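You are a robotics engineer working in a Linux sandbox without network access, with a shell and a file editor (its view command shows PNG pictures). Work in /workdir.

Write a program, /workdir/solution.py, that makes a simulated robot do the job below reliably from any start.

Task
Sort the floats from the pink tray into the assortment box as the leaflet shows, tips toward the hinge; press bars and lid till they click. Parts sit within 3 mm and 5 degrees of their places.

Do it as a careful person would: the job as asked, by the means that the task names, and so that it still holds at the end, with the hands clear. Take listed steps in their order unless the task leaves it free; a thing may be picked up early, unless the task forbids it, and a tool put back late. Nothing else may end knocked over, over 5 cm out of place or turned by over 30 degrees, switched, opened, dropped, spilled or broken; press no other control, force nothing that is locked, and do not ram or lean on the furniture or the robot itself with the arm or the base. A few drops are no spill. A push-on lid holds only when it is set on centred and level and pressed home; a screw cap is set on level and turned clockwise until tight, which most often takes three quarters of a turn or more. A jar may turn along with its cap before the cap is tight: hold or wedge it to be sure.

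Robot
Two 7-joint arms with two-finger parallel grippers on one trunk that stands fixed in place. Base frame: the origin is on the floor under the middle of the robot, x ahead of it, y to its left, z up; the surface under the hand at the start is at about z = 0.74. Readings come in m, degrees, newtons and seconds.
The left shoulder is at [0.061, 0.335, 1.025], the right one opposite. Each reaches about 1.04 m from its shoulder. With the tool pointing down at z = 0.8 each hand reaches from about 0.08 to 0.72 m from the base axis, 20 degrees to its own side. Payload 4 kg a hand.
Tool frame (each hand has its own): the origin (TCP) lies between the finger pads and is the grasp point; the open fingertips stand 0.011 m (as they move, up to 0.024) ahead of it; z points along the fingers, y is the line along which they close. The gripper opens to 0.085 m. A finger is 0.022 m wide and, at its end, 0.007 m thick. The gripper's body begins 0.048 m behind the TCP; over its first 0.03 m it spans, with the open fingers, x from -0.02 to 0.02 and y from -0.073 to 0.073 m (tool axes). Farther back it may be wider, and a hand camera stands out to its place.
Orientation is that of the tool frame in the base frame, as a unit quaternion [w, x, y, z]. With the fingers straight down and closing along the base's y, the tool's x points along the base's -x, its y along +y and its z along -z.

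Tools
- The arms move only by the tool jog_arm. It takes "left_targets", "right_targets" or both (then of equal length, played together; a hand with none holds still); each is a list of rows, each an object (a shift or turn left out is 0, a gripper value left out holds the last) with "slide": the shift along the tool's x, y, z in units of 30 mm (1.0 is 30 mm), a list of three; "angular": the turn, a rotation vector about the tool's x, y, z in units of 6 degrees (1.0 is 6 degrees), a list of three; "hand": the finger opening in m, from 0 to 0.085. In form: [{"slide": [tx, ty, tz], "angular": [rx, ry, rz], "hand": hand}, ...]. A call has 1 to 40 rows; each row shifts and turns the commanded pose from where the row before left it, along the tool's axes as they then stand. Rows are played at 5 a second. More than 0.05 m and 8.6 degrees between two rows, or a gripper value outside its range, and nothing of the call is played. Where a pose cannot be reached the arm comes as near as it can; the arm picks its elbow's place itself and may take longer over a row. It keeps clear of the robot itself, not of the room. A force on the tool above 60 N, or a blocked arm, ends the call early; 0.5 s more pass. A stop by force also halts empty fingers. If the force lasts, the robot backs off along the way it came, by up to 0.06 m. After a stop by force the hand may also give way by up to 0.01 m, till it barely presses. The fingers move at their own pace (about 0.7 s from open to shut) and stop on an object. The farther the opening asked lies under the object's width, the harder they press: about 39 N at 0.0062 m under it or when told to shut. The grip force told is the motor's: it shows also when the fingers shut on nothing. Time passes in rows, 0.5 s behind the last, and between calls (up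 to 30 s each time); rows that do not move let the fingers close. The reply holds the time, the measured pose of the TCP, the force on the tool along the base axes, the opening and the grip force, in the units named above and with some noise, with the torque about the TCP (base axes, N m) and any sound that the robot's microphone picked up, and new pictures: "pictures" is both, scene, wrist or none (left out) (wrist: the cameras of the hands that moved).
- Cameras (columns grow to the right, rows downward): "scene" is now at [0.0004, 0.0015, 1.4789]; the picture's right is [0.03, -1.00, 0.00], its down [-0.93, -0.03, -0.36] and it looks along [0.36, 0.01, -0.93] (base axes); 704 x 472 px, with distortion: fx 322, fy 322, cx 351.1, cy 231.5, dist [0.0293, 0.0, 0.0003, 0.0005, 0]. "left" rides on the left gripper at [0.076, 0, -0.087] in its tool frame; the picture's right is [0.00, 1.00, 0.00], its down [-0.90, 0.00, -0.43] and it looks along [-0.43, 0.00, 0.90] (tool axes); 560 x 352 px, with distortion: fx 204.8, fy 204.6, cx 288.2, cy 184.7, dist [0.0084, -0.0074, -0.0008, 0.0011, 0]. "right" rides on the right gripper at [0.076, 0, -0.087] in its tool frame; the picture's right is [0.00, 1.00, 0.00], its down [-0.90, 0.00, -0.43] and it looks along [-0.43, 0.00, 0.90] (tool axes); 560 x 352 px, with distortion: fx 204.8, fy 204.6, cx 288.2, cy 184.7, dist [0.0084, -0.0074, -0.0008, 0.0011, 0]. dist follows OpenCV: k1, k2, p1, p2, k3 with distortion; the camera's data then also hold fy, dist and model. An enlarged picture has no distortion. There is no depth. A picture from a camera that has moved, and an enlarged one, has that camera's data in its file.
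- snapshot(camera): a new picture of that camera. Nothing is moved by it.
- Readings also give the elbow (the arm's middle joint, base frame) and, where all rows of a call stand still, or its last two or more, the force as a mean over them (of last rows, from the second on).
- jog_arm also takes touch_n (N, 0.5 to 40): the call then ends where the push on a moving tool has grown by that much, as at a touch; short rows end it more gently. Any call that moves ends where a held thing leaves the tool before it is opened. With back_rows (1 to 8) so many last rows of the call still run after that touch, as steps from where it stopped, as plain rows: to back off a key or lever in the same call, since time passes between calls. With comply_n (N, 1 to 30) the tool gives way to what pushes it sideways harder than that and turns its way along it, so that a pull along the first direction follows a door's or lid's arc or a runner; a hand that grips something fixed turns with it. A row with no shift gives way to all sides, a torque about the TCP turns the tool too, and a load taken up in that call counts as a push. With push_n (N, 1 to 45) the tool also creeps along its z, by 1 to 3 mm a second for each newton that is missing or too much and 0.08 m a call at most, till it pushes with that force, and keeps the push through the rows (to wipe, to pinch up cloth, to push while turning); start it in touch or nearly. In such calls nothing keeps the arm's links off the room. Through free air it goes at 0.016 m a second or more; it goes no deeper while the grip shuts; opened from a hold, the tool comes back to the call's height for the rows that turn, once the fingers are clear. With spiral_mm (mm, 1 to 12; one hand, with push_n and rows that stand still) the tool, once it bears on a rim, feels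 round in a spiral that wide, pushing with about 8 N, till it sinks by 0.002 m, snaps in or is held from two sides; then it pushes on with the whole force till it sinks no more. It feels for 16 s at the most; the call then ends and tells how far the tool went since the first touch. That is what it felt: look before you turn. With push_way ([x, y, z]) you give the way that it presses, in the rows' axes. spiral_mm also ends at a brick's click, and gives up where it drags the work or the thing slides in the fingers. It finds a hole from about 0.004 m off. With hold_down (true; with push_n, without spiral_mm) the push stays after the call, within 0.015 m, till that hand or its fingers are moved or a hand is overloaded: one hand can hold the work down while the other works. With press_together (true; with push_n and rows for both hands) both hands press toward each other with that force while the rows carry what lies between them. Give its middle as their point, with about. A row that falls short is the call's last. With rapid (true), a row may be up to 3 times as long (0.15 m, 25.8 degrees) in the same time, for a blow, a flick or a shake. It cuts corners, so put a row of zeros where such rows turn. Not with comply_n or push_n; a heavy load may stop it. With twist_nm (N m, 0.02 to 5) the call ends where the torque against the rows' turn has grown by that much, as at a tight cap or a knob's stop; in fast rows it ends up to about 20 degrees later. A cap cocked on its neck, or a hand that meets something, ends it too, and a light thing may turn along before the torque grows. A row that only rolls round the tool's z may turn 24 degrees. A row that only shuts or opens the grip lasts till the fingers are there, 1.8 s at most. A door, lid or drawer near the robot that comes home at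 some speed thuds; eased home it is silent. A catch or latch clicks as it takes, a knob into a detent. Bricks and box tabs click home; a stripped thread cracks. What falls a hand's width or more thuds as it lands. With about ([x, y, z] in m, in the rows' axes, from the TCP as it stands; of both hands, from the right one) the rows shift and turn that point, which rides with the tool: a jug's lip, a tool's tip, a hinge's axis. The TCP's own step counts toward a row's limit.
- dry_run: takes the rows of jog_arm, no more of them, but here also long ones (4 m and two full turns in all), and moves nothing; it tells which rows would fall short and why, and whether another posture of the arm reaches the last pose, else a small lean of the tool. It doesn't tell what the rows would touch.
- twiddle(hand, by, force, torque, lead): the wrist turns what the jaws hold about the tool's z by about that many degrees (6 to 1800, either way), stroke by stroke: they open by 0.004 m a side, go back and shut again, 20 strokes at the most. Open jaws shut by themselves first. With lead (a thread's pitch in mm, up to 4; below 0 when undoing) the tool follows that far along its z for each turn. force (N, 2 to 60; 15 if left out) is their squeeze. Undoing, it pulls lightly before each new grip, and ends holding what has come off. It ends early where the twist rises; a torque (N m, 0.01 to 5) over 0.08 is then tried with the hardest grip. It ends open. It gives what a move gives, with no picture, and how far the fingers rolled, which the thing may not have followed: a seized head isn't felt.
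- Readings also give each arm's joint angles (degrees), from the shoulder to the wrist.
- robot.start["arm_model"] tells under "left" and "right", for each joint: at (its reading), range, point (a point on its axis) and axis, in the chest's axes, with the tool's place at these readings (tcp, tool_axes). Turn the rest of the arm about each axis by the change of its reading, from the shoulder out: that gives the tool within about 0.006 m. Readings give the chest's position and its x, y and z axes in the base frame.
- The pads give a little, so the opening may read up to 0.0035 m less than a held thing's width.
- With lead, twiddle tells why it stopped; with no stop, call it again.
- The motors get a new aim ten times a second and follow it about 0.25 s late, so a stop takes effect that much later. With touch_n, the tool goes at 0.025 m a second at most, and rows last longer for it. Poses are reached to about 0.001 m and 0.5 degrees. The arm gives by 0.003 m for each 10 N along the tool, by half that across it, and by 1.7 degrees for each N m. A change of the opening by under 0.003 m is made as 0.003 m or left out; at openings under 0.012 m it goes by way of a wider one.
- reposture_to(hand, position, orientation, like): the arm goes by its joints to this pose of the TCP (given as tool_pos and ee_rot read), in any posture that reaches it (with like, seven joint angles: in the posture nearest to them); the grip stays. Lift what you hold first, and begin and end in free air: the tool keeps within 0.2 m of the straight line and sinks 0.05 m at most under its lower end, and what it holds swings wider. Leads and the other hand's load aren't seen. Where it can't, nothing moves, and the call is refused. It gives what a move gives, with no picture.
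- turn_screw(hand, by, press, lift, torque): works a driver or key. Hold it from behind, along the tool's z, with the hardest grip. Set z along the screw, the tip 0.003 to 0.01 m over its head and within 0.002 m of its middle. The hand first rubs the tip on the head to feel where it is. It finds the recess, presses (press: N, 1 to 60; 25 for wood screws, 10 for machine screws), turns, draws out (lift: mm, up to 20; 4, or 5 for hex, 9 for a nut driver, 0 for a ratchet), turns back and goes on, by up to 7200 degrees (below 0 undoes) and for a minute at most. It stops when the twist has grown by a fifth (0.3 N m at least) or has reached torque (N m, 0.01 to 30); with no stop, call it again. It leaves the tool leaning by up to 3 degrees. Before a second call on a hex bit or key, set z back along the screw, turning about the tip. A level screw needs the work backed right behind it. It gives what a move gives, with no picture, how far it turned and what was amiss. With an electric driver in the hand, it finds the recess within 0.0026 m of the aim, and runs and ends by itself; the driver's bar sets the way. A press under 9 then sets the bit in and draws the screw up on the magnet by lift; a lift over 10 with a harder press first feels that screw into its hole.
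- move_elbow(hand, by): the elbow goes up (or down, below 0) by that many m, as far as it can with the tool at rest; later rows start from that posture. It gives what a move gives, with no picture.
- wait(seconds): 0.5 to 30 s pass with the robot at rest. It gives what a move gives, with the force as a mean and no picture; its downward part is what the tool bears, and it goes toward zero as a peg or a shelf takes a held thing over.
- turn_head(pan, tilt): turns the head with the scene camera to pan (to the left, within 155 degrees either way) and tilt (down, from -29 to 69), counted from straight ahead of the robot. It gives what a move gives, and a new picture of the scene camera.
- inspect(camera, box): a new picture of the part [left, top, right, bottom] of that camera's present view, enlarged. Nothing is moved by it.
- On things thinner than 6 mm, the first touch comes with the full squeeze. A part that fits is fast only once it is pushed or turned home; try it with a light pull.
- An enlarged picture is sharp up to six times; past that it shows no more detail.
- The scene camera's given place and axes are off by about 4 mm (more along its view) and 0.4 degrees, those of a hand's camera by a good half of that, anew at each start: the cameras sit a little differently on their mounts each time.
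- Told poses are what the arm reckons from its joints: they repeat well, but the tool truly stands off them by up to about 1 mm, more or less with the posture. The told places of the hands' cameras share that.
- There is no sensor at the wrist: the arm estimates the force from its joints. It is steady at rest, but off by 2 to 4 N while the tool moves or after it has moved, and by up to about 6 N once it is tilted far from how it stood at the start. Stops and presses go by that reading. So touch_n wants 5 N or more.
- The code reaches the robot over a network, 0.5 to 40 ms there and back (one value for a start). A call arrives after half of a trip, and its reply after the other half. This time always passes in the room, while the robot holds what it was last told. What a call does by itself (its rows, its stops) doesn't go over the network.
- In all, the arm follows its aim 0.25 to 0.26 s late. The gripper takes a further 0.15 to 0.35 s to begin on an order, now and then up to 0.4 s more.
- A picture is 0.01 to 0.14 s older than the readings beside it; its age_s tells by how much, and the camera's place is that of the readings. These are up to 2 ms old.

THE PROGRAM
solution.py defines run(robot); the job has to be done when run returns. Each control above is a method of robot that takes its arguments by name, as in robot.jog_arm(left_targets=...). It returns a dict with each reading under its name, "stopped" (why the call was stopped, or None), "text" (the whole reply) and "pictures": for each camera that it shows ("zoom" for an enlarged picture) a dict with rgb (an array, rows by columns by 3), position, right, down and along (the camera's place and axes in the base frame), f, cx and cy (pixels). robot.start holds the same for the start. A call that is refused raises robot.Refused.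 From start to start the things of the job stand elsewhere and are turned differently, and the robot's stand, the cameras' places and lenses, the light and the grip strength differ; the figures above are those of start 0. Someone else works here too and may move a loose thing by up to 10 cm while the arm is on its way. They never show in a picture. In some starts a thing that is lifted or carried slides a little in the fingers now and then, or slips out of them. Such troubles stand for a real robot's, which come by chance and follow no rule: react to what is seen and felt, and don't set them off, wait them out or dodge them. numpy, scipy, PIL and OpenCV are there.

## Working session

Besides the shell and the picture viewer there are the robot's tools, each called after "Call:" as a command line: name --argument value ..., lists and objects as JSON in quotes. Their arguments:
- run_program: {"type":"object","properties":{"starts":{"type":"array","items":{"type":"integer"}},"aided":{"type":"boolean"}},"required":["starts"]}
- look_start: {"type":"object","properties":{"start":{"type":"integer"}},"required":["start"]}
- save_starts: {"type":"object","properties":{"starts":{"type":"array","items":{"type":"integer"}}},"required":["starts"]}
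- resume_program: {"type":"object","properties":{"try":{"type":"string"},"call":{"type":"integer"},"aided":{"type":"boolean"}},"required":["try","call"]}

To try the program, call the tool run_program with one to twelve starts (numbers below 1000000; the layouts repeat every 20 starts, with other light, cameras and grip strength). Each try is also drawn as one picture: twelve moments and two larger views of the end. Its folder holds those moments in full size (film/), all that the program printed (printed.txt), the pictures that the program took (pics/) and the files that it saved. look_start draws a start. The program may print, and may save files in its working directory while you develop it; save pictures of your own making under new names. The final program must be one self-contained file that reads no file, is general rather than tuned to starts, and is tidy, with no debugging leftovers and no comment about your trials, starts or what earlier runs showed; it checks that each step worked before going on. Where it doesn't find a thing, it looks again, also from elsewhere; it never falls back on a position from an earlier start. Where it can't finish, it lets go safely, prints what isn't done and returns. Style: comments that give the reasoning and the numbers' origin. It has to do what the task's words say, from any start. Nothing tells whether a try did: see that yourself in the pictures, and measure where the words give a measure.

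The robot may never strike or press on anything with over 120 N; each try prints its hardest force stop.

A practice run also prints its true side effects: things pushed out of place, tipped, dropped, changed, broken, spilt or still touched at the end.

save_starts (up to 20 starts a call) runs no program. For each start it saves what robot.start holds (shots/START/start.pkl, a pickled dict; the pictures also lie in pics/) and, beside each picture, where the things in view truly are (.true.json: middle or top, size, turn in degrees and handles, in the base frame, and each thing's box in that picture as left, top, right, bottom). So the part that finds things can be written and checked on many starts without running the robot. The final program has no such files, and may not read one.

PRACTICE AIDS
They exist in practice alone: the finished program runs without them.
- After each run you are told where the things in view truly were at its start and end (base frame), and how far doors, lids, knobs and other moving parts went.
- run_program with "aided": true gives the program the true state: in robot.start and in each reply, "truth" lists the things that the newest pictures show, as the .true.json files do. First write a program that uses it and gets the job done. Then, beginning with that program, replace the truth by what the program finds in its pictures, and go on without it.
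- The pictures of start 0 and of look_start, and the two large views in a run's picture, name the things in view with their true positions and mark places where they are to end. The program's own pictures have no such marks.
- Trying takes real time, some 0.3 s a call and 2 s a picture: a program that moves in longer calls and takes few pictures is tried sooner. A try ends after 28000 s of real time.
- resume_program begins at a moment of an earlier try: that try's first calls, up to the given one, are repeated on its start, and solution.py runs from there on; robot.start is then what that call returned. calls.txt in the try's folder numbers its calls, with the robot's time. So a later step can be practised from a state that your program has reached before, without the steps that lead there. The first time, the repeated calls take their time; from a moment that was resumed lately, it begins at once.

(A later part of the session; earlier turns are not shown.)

View /workdir/pics/ends.png

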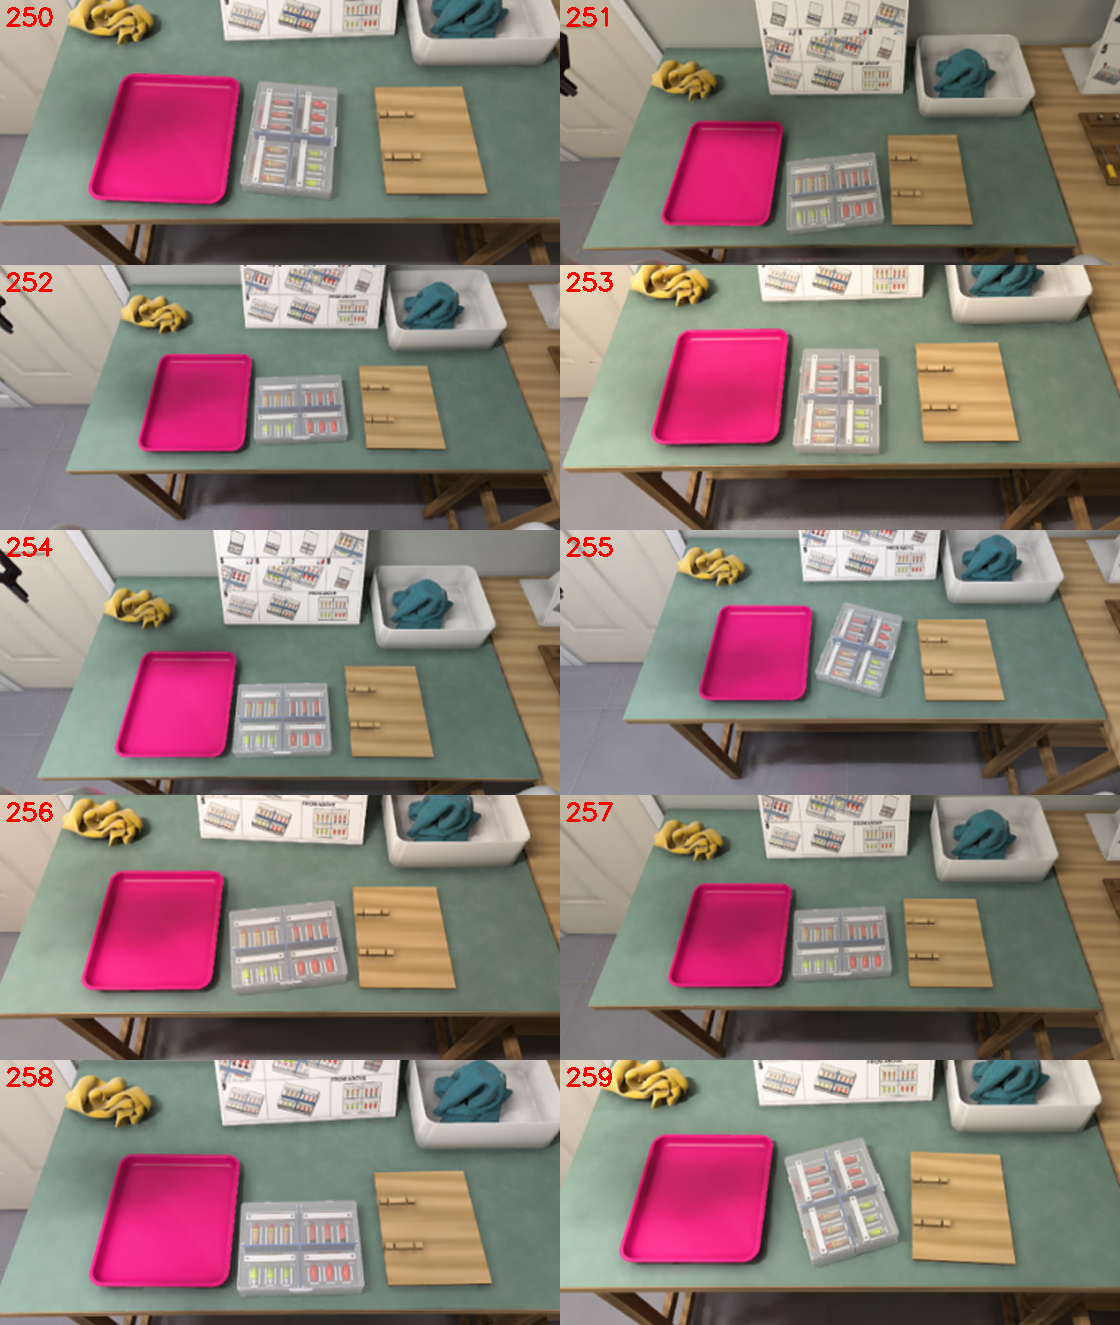

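Call:
run_program --starts '[240,241,242,243,244,245,246,247,248,249]'

```text
start 240: the program ran to its end; ended at 1031 s after 587 calls; force stops 0; side effects: none; picture: runs/053_start240/film.png
truly, at the start (base frame, m): assortment box middle [0.377, 0.094, 0.757], turned -88.0 degrees; big wooden float middle [0.523, 0.282, 0.751], turned -7.0 degrees; big wooden float middle [0.523, 0.393, 0.751], turned 13.0 degrees; big wooden float middle [0.351, 0.282, 0.751], turned -169.0 degrees; big pink float middle [0.523, 0.338, 0.75], turned 170.0 degrees; big pink float middle [0.523, 0.447, 0.75], turned -7.0 degrees; big pink float middle [0.351, 0.338, 0.75], turned 7.0 degrees; big lime float middle [0.438, 0.447, 0.751], turned 177.0 degrees; big lime float middle [0.352, 0.392, 0.751], turned 178.0 degrees; big lime float middle [0.35, 0.448, 0.751], turned -16.0 degrees; big orange float middle [0.435, 0.393, 0.753], turned -3.0 degrees; big orange float middle [0.435, 0.283, 0.753], turned -13.0 degrees; big orange float middle [0.435, 0.337, 0.753], turned 14.0 degrees; long divider middle [0.422, -0.095, 0.761], turned 0.0 degrees; short divider middle [0.422, -0.135, 0.761], turned 0.0 degrees; keeper bar middle [0.4, -0.334, 0.746], turned -176.0 degrees
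truly, at the end (base frame, m): assortment box middle [0.382, 0.096, 0.757], turned -88.0 degrees; big wooden float middle [0.419, 0.156, 0.75], turned 4.0 degrees; big wooden float middle [0.418, 0.188, 0.75], turned 1.0 degrees; big wooden float middle [0.42, 0.124, 0.75], turned 2.0 degrees; big pink float middle [0.421, 0.07, 0.749], turned 2.0 degrees; big pink float middle [0.421, 0.038, 0.749], turned 2.0 degrees; big pink float middle [0.422, 0.008, 0.749], turned 2.0 degrees; big lime float middle [0.336, 0.121, 0.75], turned 1.0 degrees; big lime float middle [0.336, 0.153, 0.75], turned 3.0 degrees; big lime float middle [0.334, 0.185, 0.75], turned 2.0 degrees; big orange float middle [0.341, 0.036, 0.752], turned -1.0 degrees; big orange float middle [0.339, 0.069, 0.752], turned 2.0 degrees; big orange float middle [0.343, 0.005, 0.752], turned 1.0 degrees; long divider middle [0.382, 0.097, 0.756], turned 92.0 degrees; short divider middle [0.383, 0.097, 0.756], turned 2.0 degrees; keeper bar middle [0.355, 0.154, 0.763], turned 92.0 degrees
The box is filled and shut.

start 241: the program ran to its end; ended at 1067 s after 612 calls; force stops 0; side effects: none; picture: runs/053_start241/film.png
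truly, at the start (base frame, m): assortment box middle [0.488, 0.04, 0.757], turned -82.0 degrees; big wooden float middle [0.623, 0.232, 0.751], turned -7.0 degrees; big wooden float middle [0.623, 0.343, 0.751], turned 13.0 degrees; big wooden float middle [0.451, 0.232, 0.751], turned -169.0 degrees; big pink float middle [0.623, 0.288, 0.75], turned 170.0 degrees; big pink float middle [0.623, 0.397, 0.75], turned -7.0 degrees; big pink float middle [0.451, 0.288, 0.75], turned 7.0 degrees; big lime float middle [0.538, 0.397, 0.751], turned 177.0 degrees; big lime float middle [0.452, 0.342, 0.751], turned 178.0 degrees; big lime float middle [0.45, 0.398, 0.751], turned -16.0 degrees; big orange float middle [0.535, 0.343, 0.753], turned -3.0 degrees; big orange float middle [0.535, 0.233, 0.753], turned -13.0 degrees; big orange float middle [0.535, 0.287, 0.753], turned 14.0 degrees; long divider middle [0.518, -0.147, 0.761], turned 1.0 degrees; short divider middle [0.519, -0.187, 0.761], turned 1.0 degrees; keeper bar middle [0.454, -0.248, 0.754], turned 1.0 degrees
truly, at the end (base frame, m): assortment box middle [0.498, 0.045, 0.757], turned -83.0 degrees; big wooden float middle [0.528, 0.108, 0.75], turned 7.0 degrees; big wooden float middle [0.524, 0.139, 0.75], turned 7.0 degrees; big wooden float middle [0.533, 0.077, 0.75], turned 8.0 degrees; big pink float middle [0.539, 0.023, 0.749], turned 7.0 degrees; big pink float middle [0.542, -0.009, 0.749], turned 7.0 degrees; big pink float middle [0.546, -0.04, 0.749], turned 8.0 degrees; big lime float middle [0.446, 0.097, 0.75], turned 8.0 degrees; big lime float middle [0.45, 0.066, 0.75], turned 8.0 degrees; big lime float middle [0.442, 0.129, 0.75], turned 7.0 degrees; big orange float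 middle [0.459, 0.013, 0.752], turned 6.0 degrees; big orange float middle [0.467, -0.048, 0.752], turned 8.0 degrees; big orange float middle [0.463, -0.017, 0.752], turned 7.0 degrees; long divider middle [0.498, 0.045, 0.756], turned 97.0 degrees; short divider middle [0.498, 0.046, 0.756], turned 7.0 degrees; keeper bar middle [0.48, -0.016, 0.763], turned 97.0 degrees
The box is filled and shut.

start 242: the program ran to its end; ended at 1242 s after 692 calls; force stops 0; side effects: none; picture: runs/053_start242/film.png
truly, at the start (base frame, m): assortment box middle [0.472, 0.11, 0.757], turned 9.0 degrees; big wooden float middle [0.573, 0.282, 0.751], turned -7.0 degrees; big wooden float middle [0.573, 0.393, 0.751], turned 13.0 degrees; big wooden float middle [0.401, 0.282, 0.751], turned -169.0 degrees; big pink float middle [0.573, 0.338, 0.75], turned 170.0 degrees; big pink float middle [0.573, 0.447, 0.75], turned -7.0 degrees; big pink float middle [0.401, 0.338, 0.75], turned 7.0 degrees; big lime float middle [0.488, 0.447, 0.751], turned 177.0 degrees; big lime float middle [0.402, 0.392, 0.751], turned 178.0 degrees; big lime float middle [0.4, 0.448, 0.751], turned -16.0 degrees; big orange float middle [0.485, 0.393, 0.753], turned -3.0 degrees; big orange float middle [0.485, 0.283, 0.753], turned -13.0 degrees; big orange float middle [0.485, 0.337, 0.753], turned 14.0 degrees; long divider middle [0.472, -0.095, 0.761], turned 0.0 degrees; short divider middle [0.472, -0.135, 0.761], turned 0.0 degrees; keeper bar middle [0.417, -0.394, 0.746], turned 83.0 degrees
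truly, at the end (base frame, m): assortment box middle [0.473, 0.118, 0.757], turned 8.0 degrees; big wooden float middle [0.41, 0.148, 0.75], turned 97.0 degrees; big wooden float middle [0.378, 0.144, 0.75], turned 99.0 degrees; big wooden float middle [0.441, 0.153, 0.75], turned 100.0 degrees; big pink float middle [0.495, 0.159, 0.749], turned 98.0 degrees; big pink float middle [0.526, 0.164, 0.749], turned 98.0 degrees; big pink float middle [0.557, 0.168, 0.749], turned 98.0 degrees; big lime float middle [0.422, 0.065, 0.75], turned 98.0 degrees; big lime float middle [0.453, 0.07, 0.75], turned 98.0 degrees; big lime float middle [0.391, 0.06, 0.75], turned 98.0 degrees; big orange float middle [0.506, 0.079, 0.752], turned 101.0 degrees; big orange float middle [0.567, 0.088, 0.752], turned 98.0 degrees; big orange float middle [0.536, 0.084, 0.752], turned 99.0 degrees; long divider middle [0.472, 0.118, 0.756], turned 8.0 degrees; short divider middle [0.472, 0.118, 0.756], turned 98.0 degrees; keeper bar middle [0.522, 0.187, 0.763], turned -172.0 degrees
Trying again: the keeper bar has slipped from the fingers.
The box is filled and shut.

start 243: the program ran to its end; ended at 1140 s after 659 calls; force stops 0; side effects: none; picture: runs/053_start243/film.png
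truly, at the start (base frame, m): assortment box middle [0.392, 0.093, 0.757], turned -86.0 degrees; big wooden float middle [0.523, 0.282, 0.751], turned -7.0 degrees; big wooden float middle [0.523, 0.393, 0.751], turned 13.0 degrees; big wooden float middle [0.351, 0.282, 0.751], turned -169.0 degrees; big pink float middle [0.523, 0.338, 0.75], turned 170.0 degrees; big pink float middle [0.523, 0.447, 0.75], turned -7.0 degrees; big pink float middle [0.351, 0.338, 0.75], turned 7.0 degrees; big lime float middle [0.438, 0.447, 0.751], turned 177.0 degrees; big lime float middle [0.352, 0.392, 0.751], turned 178.0 degrees; big lime float middle [0.35, 0.448, 0.751], turned -16.0 degrees; big orange float middle [0.435, 0.393, 0.753], turned -3.0 degrees; big orange float middle [0.435, 0.283, 0.753], turned -13.0 degrees; big orange float middle [0.435, 0.337, 0.753], turned 14.0 degrees; long divider middle [0.422, -0.095, 0.761], turned 0.0 degrees; short divider middle [0.422, -0.135, 0.761], turned 0.0 degrees; keeper bar middle [0.357, -0.195, 0.754], turned 0.0 degrees
truly, at the end (base frame, m): assortment box middle [0.396, 0.094, 0.757], turned -86.0 degrees; big wooden float middle [0.431, 0.154, 0.75], turned 5.0 degrees; big wooden float middle [0.429, 0.185, 0.75], turned 4.0 degrees; big wooden float middle [0.432, 0.124, 0.75], turned 6.0 degrees; big pink float middle [0.439, 0.037, 0.749], turned 4.0 degrees; big pink float middle [0.44, 0.006, 0.749], turned 4.0 degrees; big pink float middle [0.437, 0.069, 0.749], turned 4.0 degrees; big lime float middle [0.349, 0.148, 0.75], turned 5.0 degrees; big lime float middle [0.35, 0.117, 0.75], turned 4.0 degrees; big lime float middle [0.346, 0.18, 0.75], turned 6.0 degrees; big orange float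 middle [0.356, 0.064, 0.752], turned 4.0 degrees; big orange float middle [0.358, 0.033, 0.752], turned 4.0 degrees; big orange float middle [0.36, 0.002, 0.752], turned 3.0 degrees; long divider middle [0.397, 0.094, 0.756], turned 94.0 degrees; short divider middle [0.397, 0.094, 0.756], turned 4.0 degrees; keeper bar middle [0.454, 0.156, 0.763], turned -86.0 degrees
Trying again: the keeper bar has slipped from the fingers.
The box is filled and shut.

start 244: the program ran to its end; ended at 931 s after 553 calls; force stops 0; side effects: none; picture: runs/053_start244/film.png
truly, at the start (base frame, m): assortment box middle [0.483, 0.02, 0.757], turned -94.0 degrees; big wooden float middle [0.623, 0.232, 0.751], turned -7.0 degrees; big wooden float middle [0.623, 0.343, 0.751], turned 13.0 degrees; big wooden float middle [0.451, 0.232, 0.751], turned -169.0 degrees; big pink float middle [0.623, 0.288, 0.75], turned 170.0 degrees; big pink float middle [0.623, 0.397, 0.75], turned -7.0 degrees; big pink float middle [0.451, 0.288, 0.75], turned 7.0 degrees; big lime float middle [0.538, 0.397, 0.751], turned 177.0 degrees; big lime float middle [0.452, 0.342, 0.751], turned 178.0 degrees; big lime float middle [0.45, 0.398, 0.751], turned -16.0 degrees; big orange float middle [0.546, 0.341, 0.753], turned -26.0 degrees; big orange float middle [0.535, 0.233, 0.753], turned -13.0 degrees; big orange float middle [0.535, 0.287, 0.753], turned 14.0 degrees; long divider middle [0.522, -0.145, 0.761], turned 0.0 degrees; short divider middle [0.522, -0.185, 0.761], turned 0.0 degrees; keeper bar middle [0.424, -0.3, 0.754], turned -94.0 degrees
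truly, at the end (base frame, m): assortment box middle [0.485, 0.021, 0.757], turned -94.0 degrees; big wooden float middle [0.528, 0.076, 0.75], turned -4.0 degrees; big wooden float middle [0.53, 0.108, 0.75], turned -3.0 degrees; big wooden float middle [0.527, 0.045, 0.75], turned -4.0 degrees; big pink float middle [0.522, -0.009, 0.749], turned -4.0 degrees; big pink float middle [0.521, -0.04, 0.749], turned -4.0 degrees; big pink float middle [0.517, -0.071, 0.749], turned -3.0 degrees; big lime float middle [0.446, 0.081, 0.75], turned -3.0 degrees; big lime float middle [0.442, 0.05, 0.75], turned -4.0 degrees; big lime float middle [0.446, 0.113, 0.75], turned -3.0 degrees; big orange float middle [0.442, -0.003, 0.752], turned -2.0 degrees; big orange float middle [0.44, -0.034, 0.752], turned -5.0 degrees; big orange float middle [0.438, -0.066, 0.752], turned -3.0 degrees; long divider middle [0.486, 0.021, 0.756], turned -94.0 degrees; short divider middle [0.486, 0.021, 0.756], turned -4.0 degrees; keeper bar middle [0.551, 0.075, 0.763], turned 87.0 degrees
The box is filled and shut.

start 245: the program ran to its end; ended at 894 s after 530 calls; force stops 0; side effects: none; picture: runs/053_start245/film.png
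truly, at the start (base frame, m): assortment box middle [0.433, 0.043, 0.757], turned -91.0 degrees; big wooden float middle [0.572, 0.233, 0.751], turned -5.0 degrees; big wooden float middle [0.569, 0.343, 0.751], turned 14.0 degrees; big wooden float middle [0.399, 0.228, 0.751], turned -168.0 degrees; big pink float middle [0.57, 0.288, 0.75], turned 172.0 degrees; big pink float middle [0.568, 0.398, 0.75], turned -5.0 degrees; big pink float middle [0.399, 0.284, 0.75], turned 8.0 degrees; big lime float middle [0.482, 0.396, 0.751], turned 179.0 degrees; big lime float middle [0.398, 0.339, 0.751], turned 179.0 degrees; big lime float middle [0.395, 0.394, 0.751], turned -14.0 degrees; big orange float middle [0.481, 0.341, 0.753], turned -2.0 degrees; big orange float middle [0.484, 0.231, 0.753], turned -11.0 degrees; big orange float middle [0.483, 0.285, 0.753], turned 16.0 degrees; long divider middle [0.472, -0.145, 0.761], turned 0.0 degrees; short divider middle [0.472, -0.185, 0.761], turned 0.0 degrees; keeper bar middle [0.528, -0.423, 0.746], turned -1.0 degrees
truly, at the end (base frame, m): assortment box middle [0.439, 0.047, 0.757], turned -90.0 degrees; big wooden float middle [0.478, 0.075, 0.75], turned 0.0 degrees; big wooden float middle [0.477, 0.105, 0.75], turned 0.0 degrees; big wooden float middle [0.478, 0.136, 0.75], turned 1.0 degrees; big pink float middle [0.477, 0.021, 0.749], turned 0.0 degrees; big pink float middle [0.477, -0.012, 0.749], turned 0.0 degrees; big pink float middle [0.476, -0.043, 0.75], turned 0.0 degrees; big lime float middle [0.395, 0.106, 0.75], turned 0.0 degrees; big lime float middle [0.394, 0.074, 0.75], turned 0.0 degrees; big lime float middle [0.395, 0.138, 0.75], turned 0.0 degrees; big orange float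 middle [0.397, 0.021, 0.752], turned 0.0 degrees; big orange float middle [0.396, -0.013, 0.752], turned -4.0 degrees; big orange float middle [0.396, -0.041, 0.752], turned 1.0 degrees; long divider middle [0.439, 0.047, 0.756], turned -90.0 degrees; short divider middle [0.44, 0.047, 0.756], turned 0.0 degrees; keeper bar middle [0.501, 0.106, 0.763], turned -90.0 degrees
The box is filled and shut.

start 246: the program ran to its end; ended at 1177 s after 671 calls; force stops 0; side effects: none; picture: runs/053_start246/film.png
truly, at the start (base frame, m): assortment box middle [0.439, 0.011, 0.757], turned -7.0 degrees; big wooden float middle [0.517, 0.226, 0.751], turned -12.0 degrees; big wooden float middle [0.527, 0.335, 0.751], turned 7.0 degrees; big wooden float middle [0.344, 0.243, 0.751], turned -175.0 degrees; big pink float middle [0.521, 0.281, 0.75], turned 165.0 degrees; big pink float middle [0.533, 0.39, 0.75], turned -12.0 degrees; big pink float middle [0.351, 0.297, 0.75], turned 1.0 degrees; big lime float middle [0.447, 0.398, 0.751], turned 172.0 degrees; big lime float middle [0.356, 0.352, 0.751], turned 172.0 degrees; big lime float middle [0.36, 0.407, 0.751], turned -21.0 degrees; big orange float middle [0.439, 0.344, 0.753], turned -9.0 degrees; big orange float middle [0.429, 0.235, 0.753], turned -19.0 degrees; big orange float middle [0.452, 0.282, 0.753], turned -48.0 degrees; long divider middle [0.422, -0.145, 0.761], turned 0.0 degrees; short divider middle [0.422, -0.185, 0.761], turned 0.0 degrees; keeper bar middle [0.519, -0.433, 0.746], turned -32.0 degrees
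truly, at the end (base frame, m): assortment box middle [0.44, 0.014, 0.757], turned -8.0 degrees; big wooden float middle [0.418, 0.056, 0.75], turned 82.0 degrees; big wooden float middle [0.357, 0.065, 0.75], turned 83.0 degrees; big wooden float middle [0.388, 0.059, 0.75], turned 82.0 degrees; big pink float middle [0.472, 0.048, 0.749], turned 83.0 degrees; big pink float middle [0.503, 0.043, 0.749], turned 83.0 degrees; big pink float middle [0.535, 0.039, 0.749], turned 83.0 degrees; big lime float middle [0.377, -0.022, 0.75], turned 83.0 degrees; big lime float middle [0.407, -0.027, 0.75], turned 84.0 degrees; big lime float middle [0.345, -0.018, 0.75], turned 82.0 degrees; big orange float middle [0.523, -0.04, 0.752], turned 83.0 degrees; big orange float middle [0.492, -0.036, 0.752], turned 84.0 degrees; big orange float middle [0.462, -0.033, 0.752], turned 81.0 degrees; long divider middle [0.44, 0.014, 0.756], turned 172.0 degrees; short divider middle [0.44, 0.015, 0.756], turned 82.0 degrees; keeper bar middle [0.495, -0.019, 0.763], turned -8.0 degrees
Trying again: the keeper bar is no longer where it was.
The box is filled and shut.

start 247: the program ran to its end; ended at 1396 s after 773 calls; force stops 0; side effects: none; picture: runs/053_start247/film.png
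truly, at the start (base frame, m): assortment box middle [0.502, 0.029, 0.757], turned -84.0 degrees; big wooden float middle [0.623, 0.232, 0.751], turned -7.0 degrees; big wooden float middle [0.623, 0.343, 0.751], turned 13.0 degrees; big wooden float middle [0.451, 0.232, 0.751], turned -169.0 degrees; big pink float middle [0.623, 0.288, 0.75], turned 170.0 degrees; big pink float middle [0.623, 0.397, 0.75], turned -7.0 degrees; big pink float middle [0.451, 0.288, 0.75], turned 7.0 degrees; big lime float middle [0.538, 0.397, 0.751], turned 177.0 degrees; big lime float middle [0.452, 0.342, 0.751], turned 178.0 degrees; big lime float middle [0.45, 0.398, 0.751], turned -16.0 degrees; big orange float middle [0.535, 0.343, 0.753], turned -3.0 degrees; big orange float middle [0.535, 0.233, 0.753], turned -13.0 degrees; big orange float middle [0.535, 0.287, 0.753], turned 14.0 degrees; long divider middle [0.522, -0.145, 0.761], turned 0.0 degrees; short divider middle [0.522, -0.185, 0.761], turned 0.0 degrees; keeper bar middle [0.671, -0.33, 0.746], turned 94.0 degrees
truly, at the end (base frame, m): assortment box middle [0.509, 0.033, 0.757], turned -85.0 degrees; big wooden float middle [0.547, 0.063, 0.75], turned 6.0 degrees; big wooden float middle [0.541, 0.126, 0.75], turned 3.0 degrees; big wooden float middle [0.543, 0.094, 0.75], turned 6.0 degrees; big pink float middle [0.551, -0.023, 0.749], turned 4.0 degrees; big pink float middle [0.549, 0.009, 0.749], turned 6.0 degrees; big pink float middle [0.554, -0.054, 0.749], turned 5.0 degrees; big lime float middle [0.462, 0.088, 0.75], turned 3.0 degrees; big lime float middle [0.463, 0.057, 0.75], turned 4.0 degrees; big lime float middle [0.457, 0.119, 0.75], turned 4.0 degrees; big orange float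 middle [0.467, 0.001, 0.752], turned 2.0 degrees; big orange float middle [0.474, -0.061, 0.752], turned 3.0 degrees; big orange float middle [0.471, -0.029, 0.752], turned 2.0 degrees; long divider middle [0.51, 0.034, 0.756], turned -85.0 degrees; short divider middle [0.51, 0.034, 0.756], turned 5.0 degrees; keeper bar middle [0.489, -0.027, 0.763], turned -85.0 degrees
Trying again: the keeper bar is no longer where it was.
Trying again: the fingers have not caught the keeper bar.
Trying again: there was no room to take the keeper bar.
Trying again: there was no room to take the keeper bar.
Trying again: there was no room to take the keeper bar.
The box is filled and shut.

start 248: the program ran to its end; ended at 1048 s after 623 calls; force stops 0; side effects: none; picture: runs/053_start248/film.png
truly, at the start (base frame, m): assortment box middle [0.419, -0.03, 0.757], turned -91.0 degrees; big wooden float middle [0.563, 0.177, 0.751], turned -10.0 degrees; big wooden float middle [0.569, 0.287, 0.751], turned 9.0 degrees; big wooden float middle [0.39, 0.187, 0.751], turned -173.0 degrees; big pink float middle [0.565, 0.232, 0.75], turned 167.0 degrees; big pink float middle [0.572, 0.342, 0.75], turned -10.0 degrees; big pink float middle [0.394, 0.242, 0.75], turned 4.0 degrees; big lime float middle [0.487, 0.347, 0.751], turned 174.0 degrees; big lime float middle [0.398, 0.297, 0.751], turned 174.0 degrees; big lime float middle [0.4, 0.352, 0.751], turned -19.0 degrees; big orange float middle [0.481, 0.292, 0.753], turned -6.0 degrees; big orange float middle [0.475, 0.182, 0.753], turned -16.0 degrees; big orange float middle [0.481, 0.246, 0.753], turned -136.0 degrees; long divider middle [0.472, -0.195, 0.761], turned 0.0 degrees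; short divider middle [0.472, -0.235, 0.761], turned 0.0 degrees; keeper bar middle [0.348, -0.262, 0.754], turned -84.0 degrees
truly, at the end (base frame, m): assortment box middle [0.427, -0.029, 0.757], turned -91.0 degrees; big wooden float middle [0.467, -0.003, 0.75], turned 0.0 degrees; big wooden float middle [0.467, 0.061, 0.75], turned -1.0 degrees; big wooden float middle [0.467, 0.028, 0.75], turned -2.0 degrees; big pink float middle [0.463, -0.088, 0.749], turned -1.0 degrees; big pink float middle [0.464, -0.056, 0.749], turned -1.0 degrees; big pink float middle [0.463, -0.118, 0.749], turned -1.0 degrees; big lime float middle [0.382, 0.031, 0.75], turned -1.0 degrees; big lime float middle [0.384, -0.001, 0.75], turned -2.0 degrees; big lime float middle [0.384, 0.062, 0.75], turned -1.0 degrees; big orange float middle [0.385, -0.054, 0.752], turned -1.0 degrees; big orange float middle [0.384, -0.086, 0.752], turned 0.0 degrees; big orange float middle [0.384, -0.117, 0.752], turned 3.0 degrees; long divider middle [0.427, -0.029, 0.756], turned 89.0 degrees; short divider middle [0.428, -0.028, 0.756], turned -1.0 degrees; keeper bar middle [0.403, 0.03, 0.763], turned 89.0 degrees
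Trying again: the keeper bar is no longer where it was.
The box is filled and shut.

start 249: the program ran to its end; ended at 1577 s after 980 calls; force stops 0; side effects: none; picture: runs/053_start249/film.png
truly, at the start (base frame, m): assortment box middle [0.477, 0.037, 0.757], turned -87.0 degrees; big wooden float middle [0.614, 0.231, 0.751], turned -8.0 degrees; big wooden float middle [0.616, 0.341, 0.751], turned 12.0 degrees; big wooden float middle [0.441, 0.234, 0.751], turned -170.0 degrees; big pink float middle [0.614, 0.286, 0.75], turned 169.0 degrees; big pink float middle [0.617, 0.396, 0.75], turned -8.0 degrees; big pink float middle [0.443, 0.289, 0.75], turned 6.0 degrees; big lime float middle [0.531, 0.397, 0.751], turned 176.0 degrees; big lime float middle [0.444, 0.344, 0.751], turned 177.0 degrees; big lime float middle [0.444, 0.399, 0.751], turned -17.0 degrees; big orange float middle [0.528, 0.342, 0.753], turned -4.0 degrees; big orange float middle [0.526, 0.233, 0.753], turned -14.0 degrees; big orange float middle [0.527, 0.287, 0.753], turned 13.0 degrees; long divider middle [0.521, -0.14, 0.761], turned 0.0 degrees; short divider middle [0.521, -0.18, 0.761], turned 0.0 degrees; keeper bar middle [0.493, -0.371, 0.746], turned 108.0 degrees
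truly, at the end (base frame, m): assortment box middle [0.609, 0.028, 0.757], turned -20.0 degrees; big wooden float middle [0.614, 0.234, 0.751], turned -8.0 degrees; big wooden float middle [0.616, 0.344, 0.751], turned 12.0 degrees; big wooden float middle [0.441, 0.237, 0.751], turned -170.0 degrees; big pink float middle [0.614, 0.289, 0.75], turned 169.0 degrees; big pink float middle [0.617, 0.398, 0.75], turned -8.0 degrees; big pink float middle [0.443, 0.292, 0.75], turned 6.0 degrees; big lime float middle [0.531, 0.401, 0.751], turned 176.0 degrees; big lime float middle [0.444, 0.347, 0.751], turned 177.0 degrees; big lime float middle [0.444, 0.402, 0.751], turned -17.0 degrees; big orange float middle [0.528, 0.346, 0.753], turned -3.0 degrees; big orange float middle [0.526, 0.236, 0.753], turned -13.0 degrees; big orange float middle [0.527, 0.29, 0.753], turned 15.0 degrees; long divider middle [0.554, 0.01, 0.767], turned 23.0 degrees; short divider middle [0.52, -0.212, 0.761], turned 3.0 degrees; keeper bar middle [0.496, -0.403, 0.746], turned 114.0 degrees
Trying again: the long divider has slipped from the fingers.
Trying again: there was no room to take the long divider.
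Trying again: there was no room to take the long divider.
Trying again: there was no room to take the long divider.
Trying again: the left arm does not reach [ 0.45 -0.44  0.83].
Trying again: the left arm does not reach [ 0.45 -0.44  0.83].
Trying again: the left arm does not reach [ 0.45 -0.44  0.83].
Trying again: the left arm does not reach [ 0.45 -0.45  0.83].
Trying again: the left arm does not reach [ 0.45 -0.45  0.83].
Trying again: the left arm does not reach [ 0.45 -0.45  0.83].
Trying again: the left arm does not reach [ 0.54 -0.43  0.83].
Trying again: the left arm does not reach [ 0.54 -0.43  0.83].
Trying again: the left arm does not reach [ 0.54 -0.43  0.83].
Trying again: the left arm does not reach [ 0.56 -0.46  0.83].
Trying again: the left arm does not reach [ 0.56 -0.46  0.83].
Giving up: a step keeps failing.
Trying again: the left arm does not reach [ 0.56 -0.46  0.83].
Trying again: the left arm does not reach [ 0.56 -0.46  0.83].
Trying again: the left arm does not reach [ 0.52 -0.22  0.95].
Trying again: the left arm does not reach [ 0.56 -0.46  0.83].
Trying again: the left arm does not reach [ 0.56 -0.46  0.83].
Trying again: the left arm does not reach [ 0.56 -0.46  0.83].
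Trying again: the left arm does not reach [ 0.56 -0.46  0.83].
Trying again: the left arm does not reach [ 0.56 -0.46  0.83].
Trying again: the left arm does not reach [ 0.56 -0.46  0.83].
Trying again: the left arm does not reach [ 0.56 -0.46  0.83].
Trying again: the left arm does not reach [ 0.56 -0.46  0.83].
Trying again: the left arm does not reach [ 0.56 -0.46  0.83].
Trying again: the long divider has slipped from the fingers.
Not done: long divider, short divider, wooden float, wooden float, wooden float, pink float, pink float, pink float, lime float, lime float, lime float, orange float, orange float, orange float, keeper bar, keeper bar, keeper bar, keeper bar, lid
```

View /workdir/runs/053_start249/film.png

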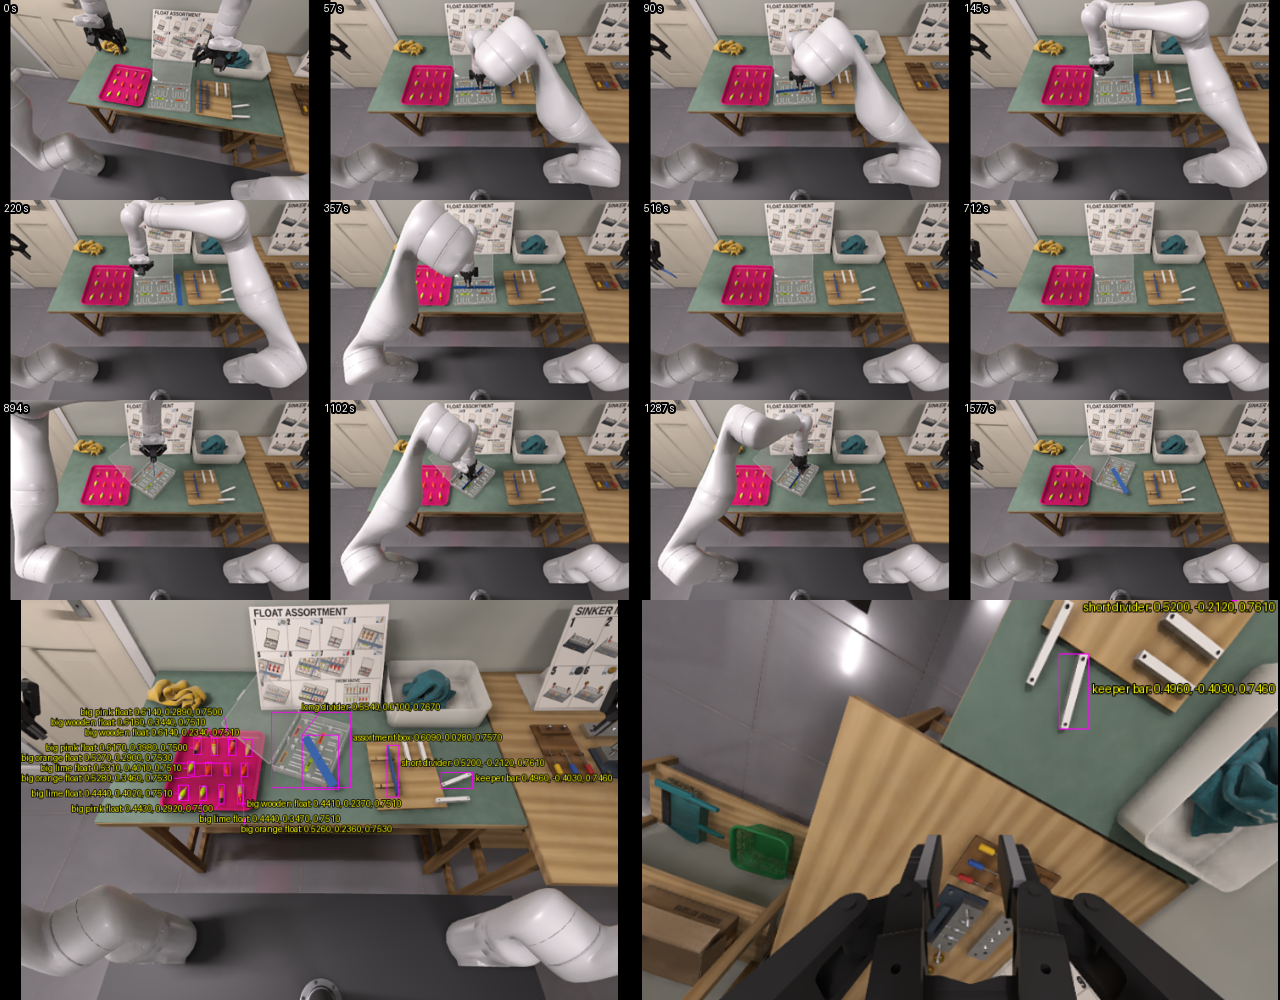

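```bash
cd /workdir && ls runs/053_start249 runs/053_start249/film && ls runs/053_start249/pics | head -80 && head -90 runs/053_start249/calls.txt | cut -c1-220; cat dev/u.py; cat mk.sh; wc -l src/*.py; ls dev
```

```text
runs/053_start249:
calls.txt
film
film.png
pics
printed.txt
solution.py

runs/053_start249/film:
00_0s.png
01_57s.png
02_90s.png
03_145s.png
04_220s.png
05_357s.png
06_516s.png
07_712s.png
08_894s.png
09_1102s.png
10_1287s.png
11_1577s.png
000_left.json
000_left.png
000_right.json
000_right.png
000_scene.json
000_scene.png
003_zoom.json
003_zoom.png
006_zoom.json
006_zoom.png
007_scene.json
007_scene.png
008_zoom.json
008_zoom.png
009_zoom.json
009_zoom.png
010_zoom.json
010_zoom.png
012_zoom.json
012_zoom.png
016_zoom.json
016_zoom.png
020_zoom.json
020_zoom.png
023_zoom.json
023_zoom.png
032_zoom.json
032_zoom.png
033_zoom.json
033_zoom.png
122_zoom.json
122_zoom.png
125_zoom.json
125_zoom.png
128_scene.json
128_scene.png
129_zoom.json
129_zoom.png
130_zoom.json
130_zoom.png
131_zoom.json
131_zoom.png
133_zoom.json
133_zoom.png
144_zoom.json
144_zoom.png
146_zoom.json
146_zoom.png
149_scene.json
149_scene.png
150_zoom.json
150_zoom.png
151_zoom.json
151_zoom.png
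152_zoom.json
152_zoom.png
154_zoom.json
154_zoom.png
164_zoom.json
164_zoom.png
167_zoom.json
167_zoom.png
169_scene.json
169_scene.png
170_zoom.json
170_zoom.png
171_zoom.json
171_zoom.png
172_zoom.json
172_zoom.png
174_zoom.json
174_zoom.png
185_zoom.json
185_zoom.png
188_zoom.json
188_zoom.png
192_scene.json
192_scene.png
193_zoom.json
193_zoom.png
1 2.0 s move_elbow
2 4.7 s jog_arm
3 4.7 s inspect
4 8.0 s jog_arm
5 8.0 s inspect
6 9.2 s turn_head
7 9.2 s inspect
8 9.2 s inspect
9 9.3 s inspect
10 14.0 s jog_arm
11 14.0 s inspect
12 20.7 s jog_arm
13 24.4 s jog_arm
14 24.4 s inspect
15 28.2 s jog_arm
16 31.6 s jog_arm
17 31.6 s inspect
18 35.9 s jog_arm
19 35.9 s inspect
20 38.8 s jog_arm
21 39.9 s jog_arm
22 40.6 s jog_arm
23 42.1 s jog_arm
24 42.9 s jog_arm
25 51.0 s jog_arm
26 51.0 s inspect
27 51.0 s inspect
28 51.8 s jog_arm
29 52.9 s jog_arm
30 53.8 s jog_arm
31 54.7 s jog_arm
32 56.7 s jog_arm
33 57.8 s jog_arm
34 58.7 s jog_arm
35 59.6 s jog_arm
36 61.3 s jog_arm
37 62.4 s jog_arm
38 63.3 s jog_arm
39 64.8 s jog_arm
40 65.9 s jog_arm
41 67.4 s jog_arm
42 68.5 s jog_arm
43 70.1 s jog_arm
44 71.2 s jog_arm
45 72.1 s jog_arm
46 73.0 s jog_arm
47 75.5 s jog_arm
48 76.6 s jog_arm
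49 77.5 s jog_arm
50 78.4 s jog_arm
51 79.9 s jog_arm
52 81.0 s jog_arm
53 82.4 s jog_arm
54 83.5 s jog_arm
55 85.2 s jog_arm
56 86.3 s jog_arm
57 87.2 s jog_arm
58 88.1 s jog_arm
59 89.9 s jog_arm
60 91.0 s jog_arm
61 91.9 s jog_arm
62 92.8 s jog_arm
63 94.6 s jog_arm
64 95.7 s jog_arm
65 97.0 s jog_arm
66 98.1 s jog_arm
67 99.0 s jog_arm
68 100.7 s jog_arm
69 101.8 s jog_arm
70 102.7 s jog_arm
71 104.2 s jog_arm
72 105.3 s jog_arm
73 106.5 s jog_arm
74 107.6 s jog_arm
75 108.5 s jog_arm
76 109.4 s jog_arm
77 111.0 s jog_arm
78 112.1 s jog_arm
79 113.0 s jog_arm
80 114.5 s jog_arm
81 115.6 s jog_arm
82 117.2 s jog_arm
83 118.2 s jog_arm
84 119.2 s jog_arm
85 120.1 s jog_arm
86 121.6 s jog_arm
87 122.7 s jog_arm
88 123.6 s jog_arm
89 124.5 s jog_arm
90 126.1 s jog_arm
import sys;sys.tracebacklimit=-3 if 0 else 3
import sys,pickle,glob,re,time
sys.path.insert(0,'/workdir/dev')
from lib import *
np.set_printoptions(suppress=True,precision=2,linewidth=170)
def load(f):
    d=pickle.load(open(f,'rb')); v=View.__new__(View)
    if 'png' in d: d['rgb']=cv2.imdecode(d.pop('png'),1)
    v.rgb=d.pop('rgb').astype(np.float32); v.told=Pose(*d.pop('told')); v.pose=Pose(*d.pop('pose')); v.size=np.array(v.rgb.shape[1::-1])
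    for k,x in d.items(): setattr(v,k,Pose(*x[1:]) if isinstance(x,tuple) and len(x)==3 and isinstance(x[0],str) and x[0]=='P' else x)
    if '/007_' in f:
        v.centre=v.centre-0.5
        if hasattr(v,'tool'):
            v.mount=Pose(np.array([75.75,0,-87])*MM,rot([-19.99,-19.99,88.36])); v.tool=Pose(v.tool.p,v.told.R@v.mount.R.T); v.told=v.pose=v.tool@v.mount
    if re.search(r'/0(09|10|11|12)_',f) and hasattr(v,'tool') and v.pose.p[2]<1.3: v.pose=v.pose@Pose(np.array([0,.38,-1.93])*MM)
    return v
def num(f): return int(re.search(r'start(\d+)',f).group(1))
def files(p): return sorted(glob.glob('/workdir/runs/'+p),key=lambda f:(num(f),f))
def sheet(ims,cols,sc=1,out='a',names=None):
    ims=[np.clip(i,0,255).astype(np.uint8) for i in ims]; ims=[np.dstack([i]*3) if i.ndim==2 else i for i in ims]
    h=max(i.shape[0] for i in ims);w=max(i.shape[1] for i in ims);o=[]
    for n,i in enumerate(ims):
        c=np.zeros((h,w,3),np.uint8);c[:i.shape[0],:i.shape[1]]=i
        c=cv2.resize(c,None,fx=sc,fy=sc,interpolation=cv2.INTER_CUBIC if sc>1 else cv2.INTER_AREA)
        if names: cv2.putText(c,str(names[n]),(3,13),0,0.5,(0,255,255),1)
        o.append(c)
    while len(o)%cols:o.append(o[0]*0)
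    cv2.imwrite('/workdir/pics/%s.png'%out,np.vstack([np.hstack(o[r:r+cols]) for r in range(0,len(o),cols)])[...,::-1])
def draw(im,v,pts,col=(0,255,0),closed=True,dots=False):
    q=np.round(np.clip(v.project(pts),-5000,5000)*16).astype(np.int32)
    if dots:
        for a in q: cv2.circle(im,tuple(int(k) for k in a),12,col,-1,cv2.LINE_AA,4)
    else: cv2.polylines(im,[q],closed,col,1,cv2.LINE_AA,4)
def big(v,s):
    import copy; w=copy.copy(v); w.focal=v.focal*s; w.centre=(v.centre+.5)*s-.5
    return cv2.resize(v.rgb.astype(np.uint8),None,fx=s,fy=s,interpolation=cv2.INTER_CUBIC),w
def L(run,n): return load(glob.glob('/workdir/runs/%s/v%03d_*.pkl'%(run,n))[0])
def P(p): return '(%s|%s)'%(' '.join('%.1f'%v for v in p.p/MM),' '.join('%.1f'%v for v in rotvec(p.R)))
def show(v,things,s=1.5):
    im,w=big(v,s)
    for (part,pose,*_),col in zip(things,[(0,255,0),(255,255,0),(0,255,255)]*20):
        if isinstance(part,Block):
            draw(im,w,pose(part.silhouette(pose.inv()(v.pose.p)).points),col,dots=True)
        else:
            p,n,sg=part.skin(pose.inv()(v.pose.p)); draw(im,w,pose(p[sg==-1]),col,dots=True)
    return im
def pic(run,n):
    import json; f='/workdir/runs/%s/pics/%03d_zoom'%(run,n); d=json.load(open(f+'.json')); d['rgb']=cv2.imread(f+'.png')[...,::-1]
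    v=View(d); v.tool=v.pose@MOUNT.inv(); return v
#!/bin/bash
# mk.sh [extra files]: build solution.py from src plus extras
cd /workdir; cat src/*.py > dev/lib.py; cat src/*.py "$@" > solution.py; python3 -m py_compile solution.py
   97 src/10_geometry.py
   62 src/20_view.py
  135 src/30_fit.py
   85 src/35_colour.py
  258 src/40_parts.py
   94 src/45_box.py
  253 src/50_arm.py
  237 src/55_grasp.py
  635 src/60_job.py
 1856 total
b1.py
b2.py
b3.py
b4.py
b5.py
b6.py
b7.py
b8.py
b9.py
ba.py
base.py
c1.py
c2.py
c3.py
c4.py
c5.py
c6.py
c7.py
c8.py
c9.py
ca.py
collect.py
divonly.py
divset.pkl
drop.py
dropdiv.py
dropfull.py
dropgap.py
dropslot.py
dv.pkl
dv.py
dv2.py
e1.py
e2.py
e3.py
e4.py
ecommon.py
evd.py
evp.py
fb.py
fb2.py
fb3.py
good.pkl
he.pkl
hook.py
lean.py
lib.py
lib_old.py
libold.py
loads.pkl
low.py
mkset.py
mo.py
nofloat.py
orange.py
orange2.py
res230.py
seen.pkl
sh.py
sl.py
st.py
st2.py
stitch.py
t.py
t1.py
t2.py
t219.py
t3.py
t4.py
t5.py
t6.py
t7.py
t8.py
t9.py
tilt.py
tnotch.py
u.py
vis.py
ways.py
```

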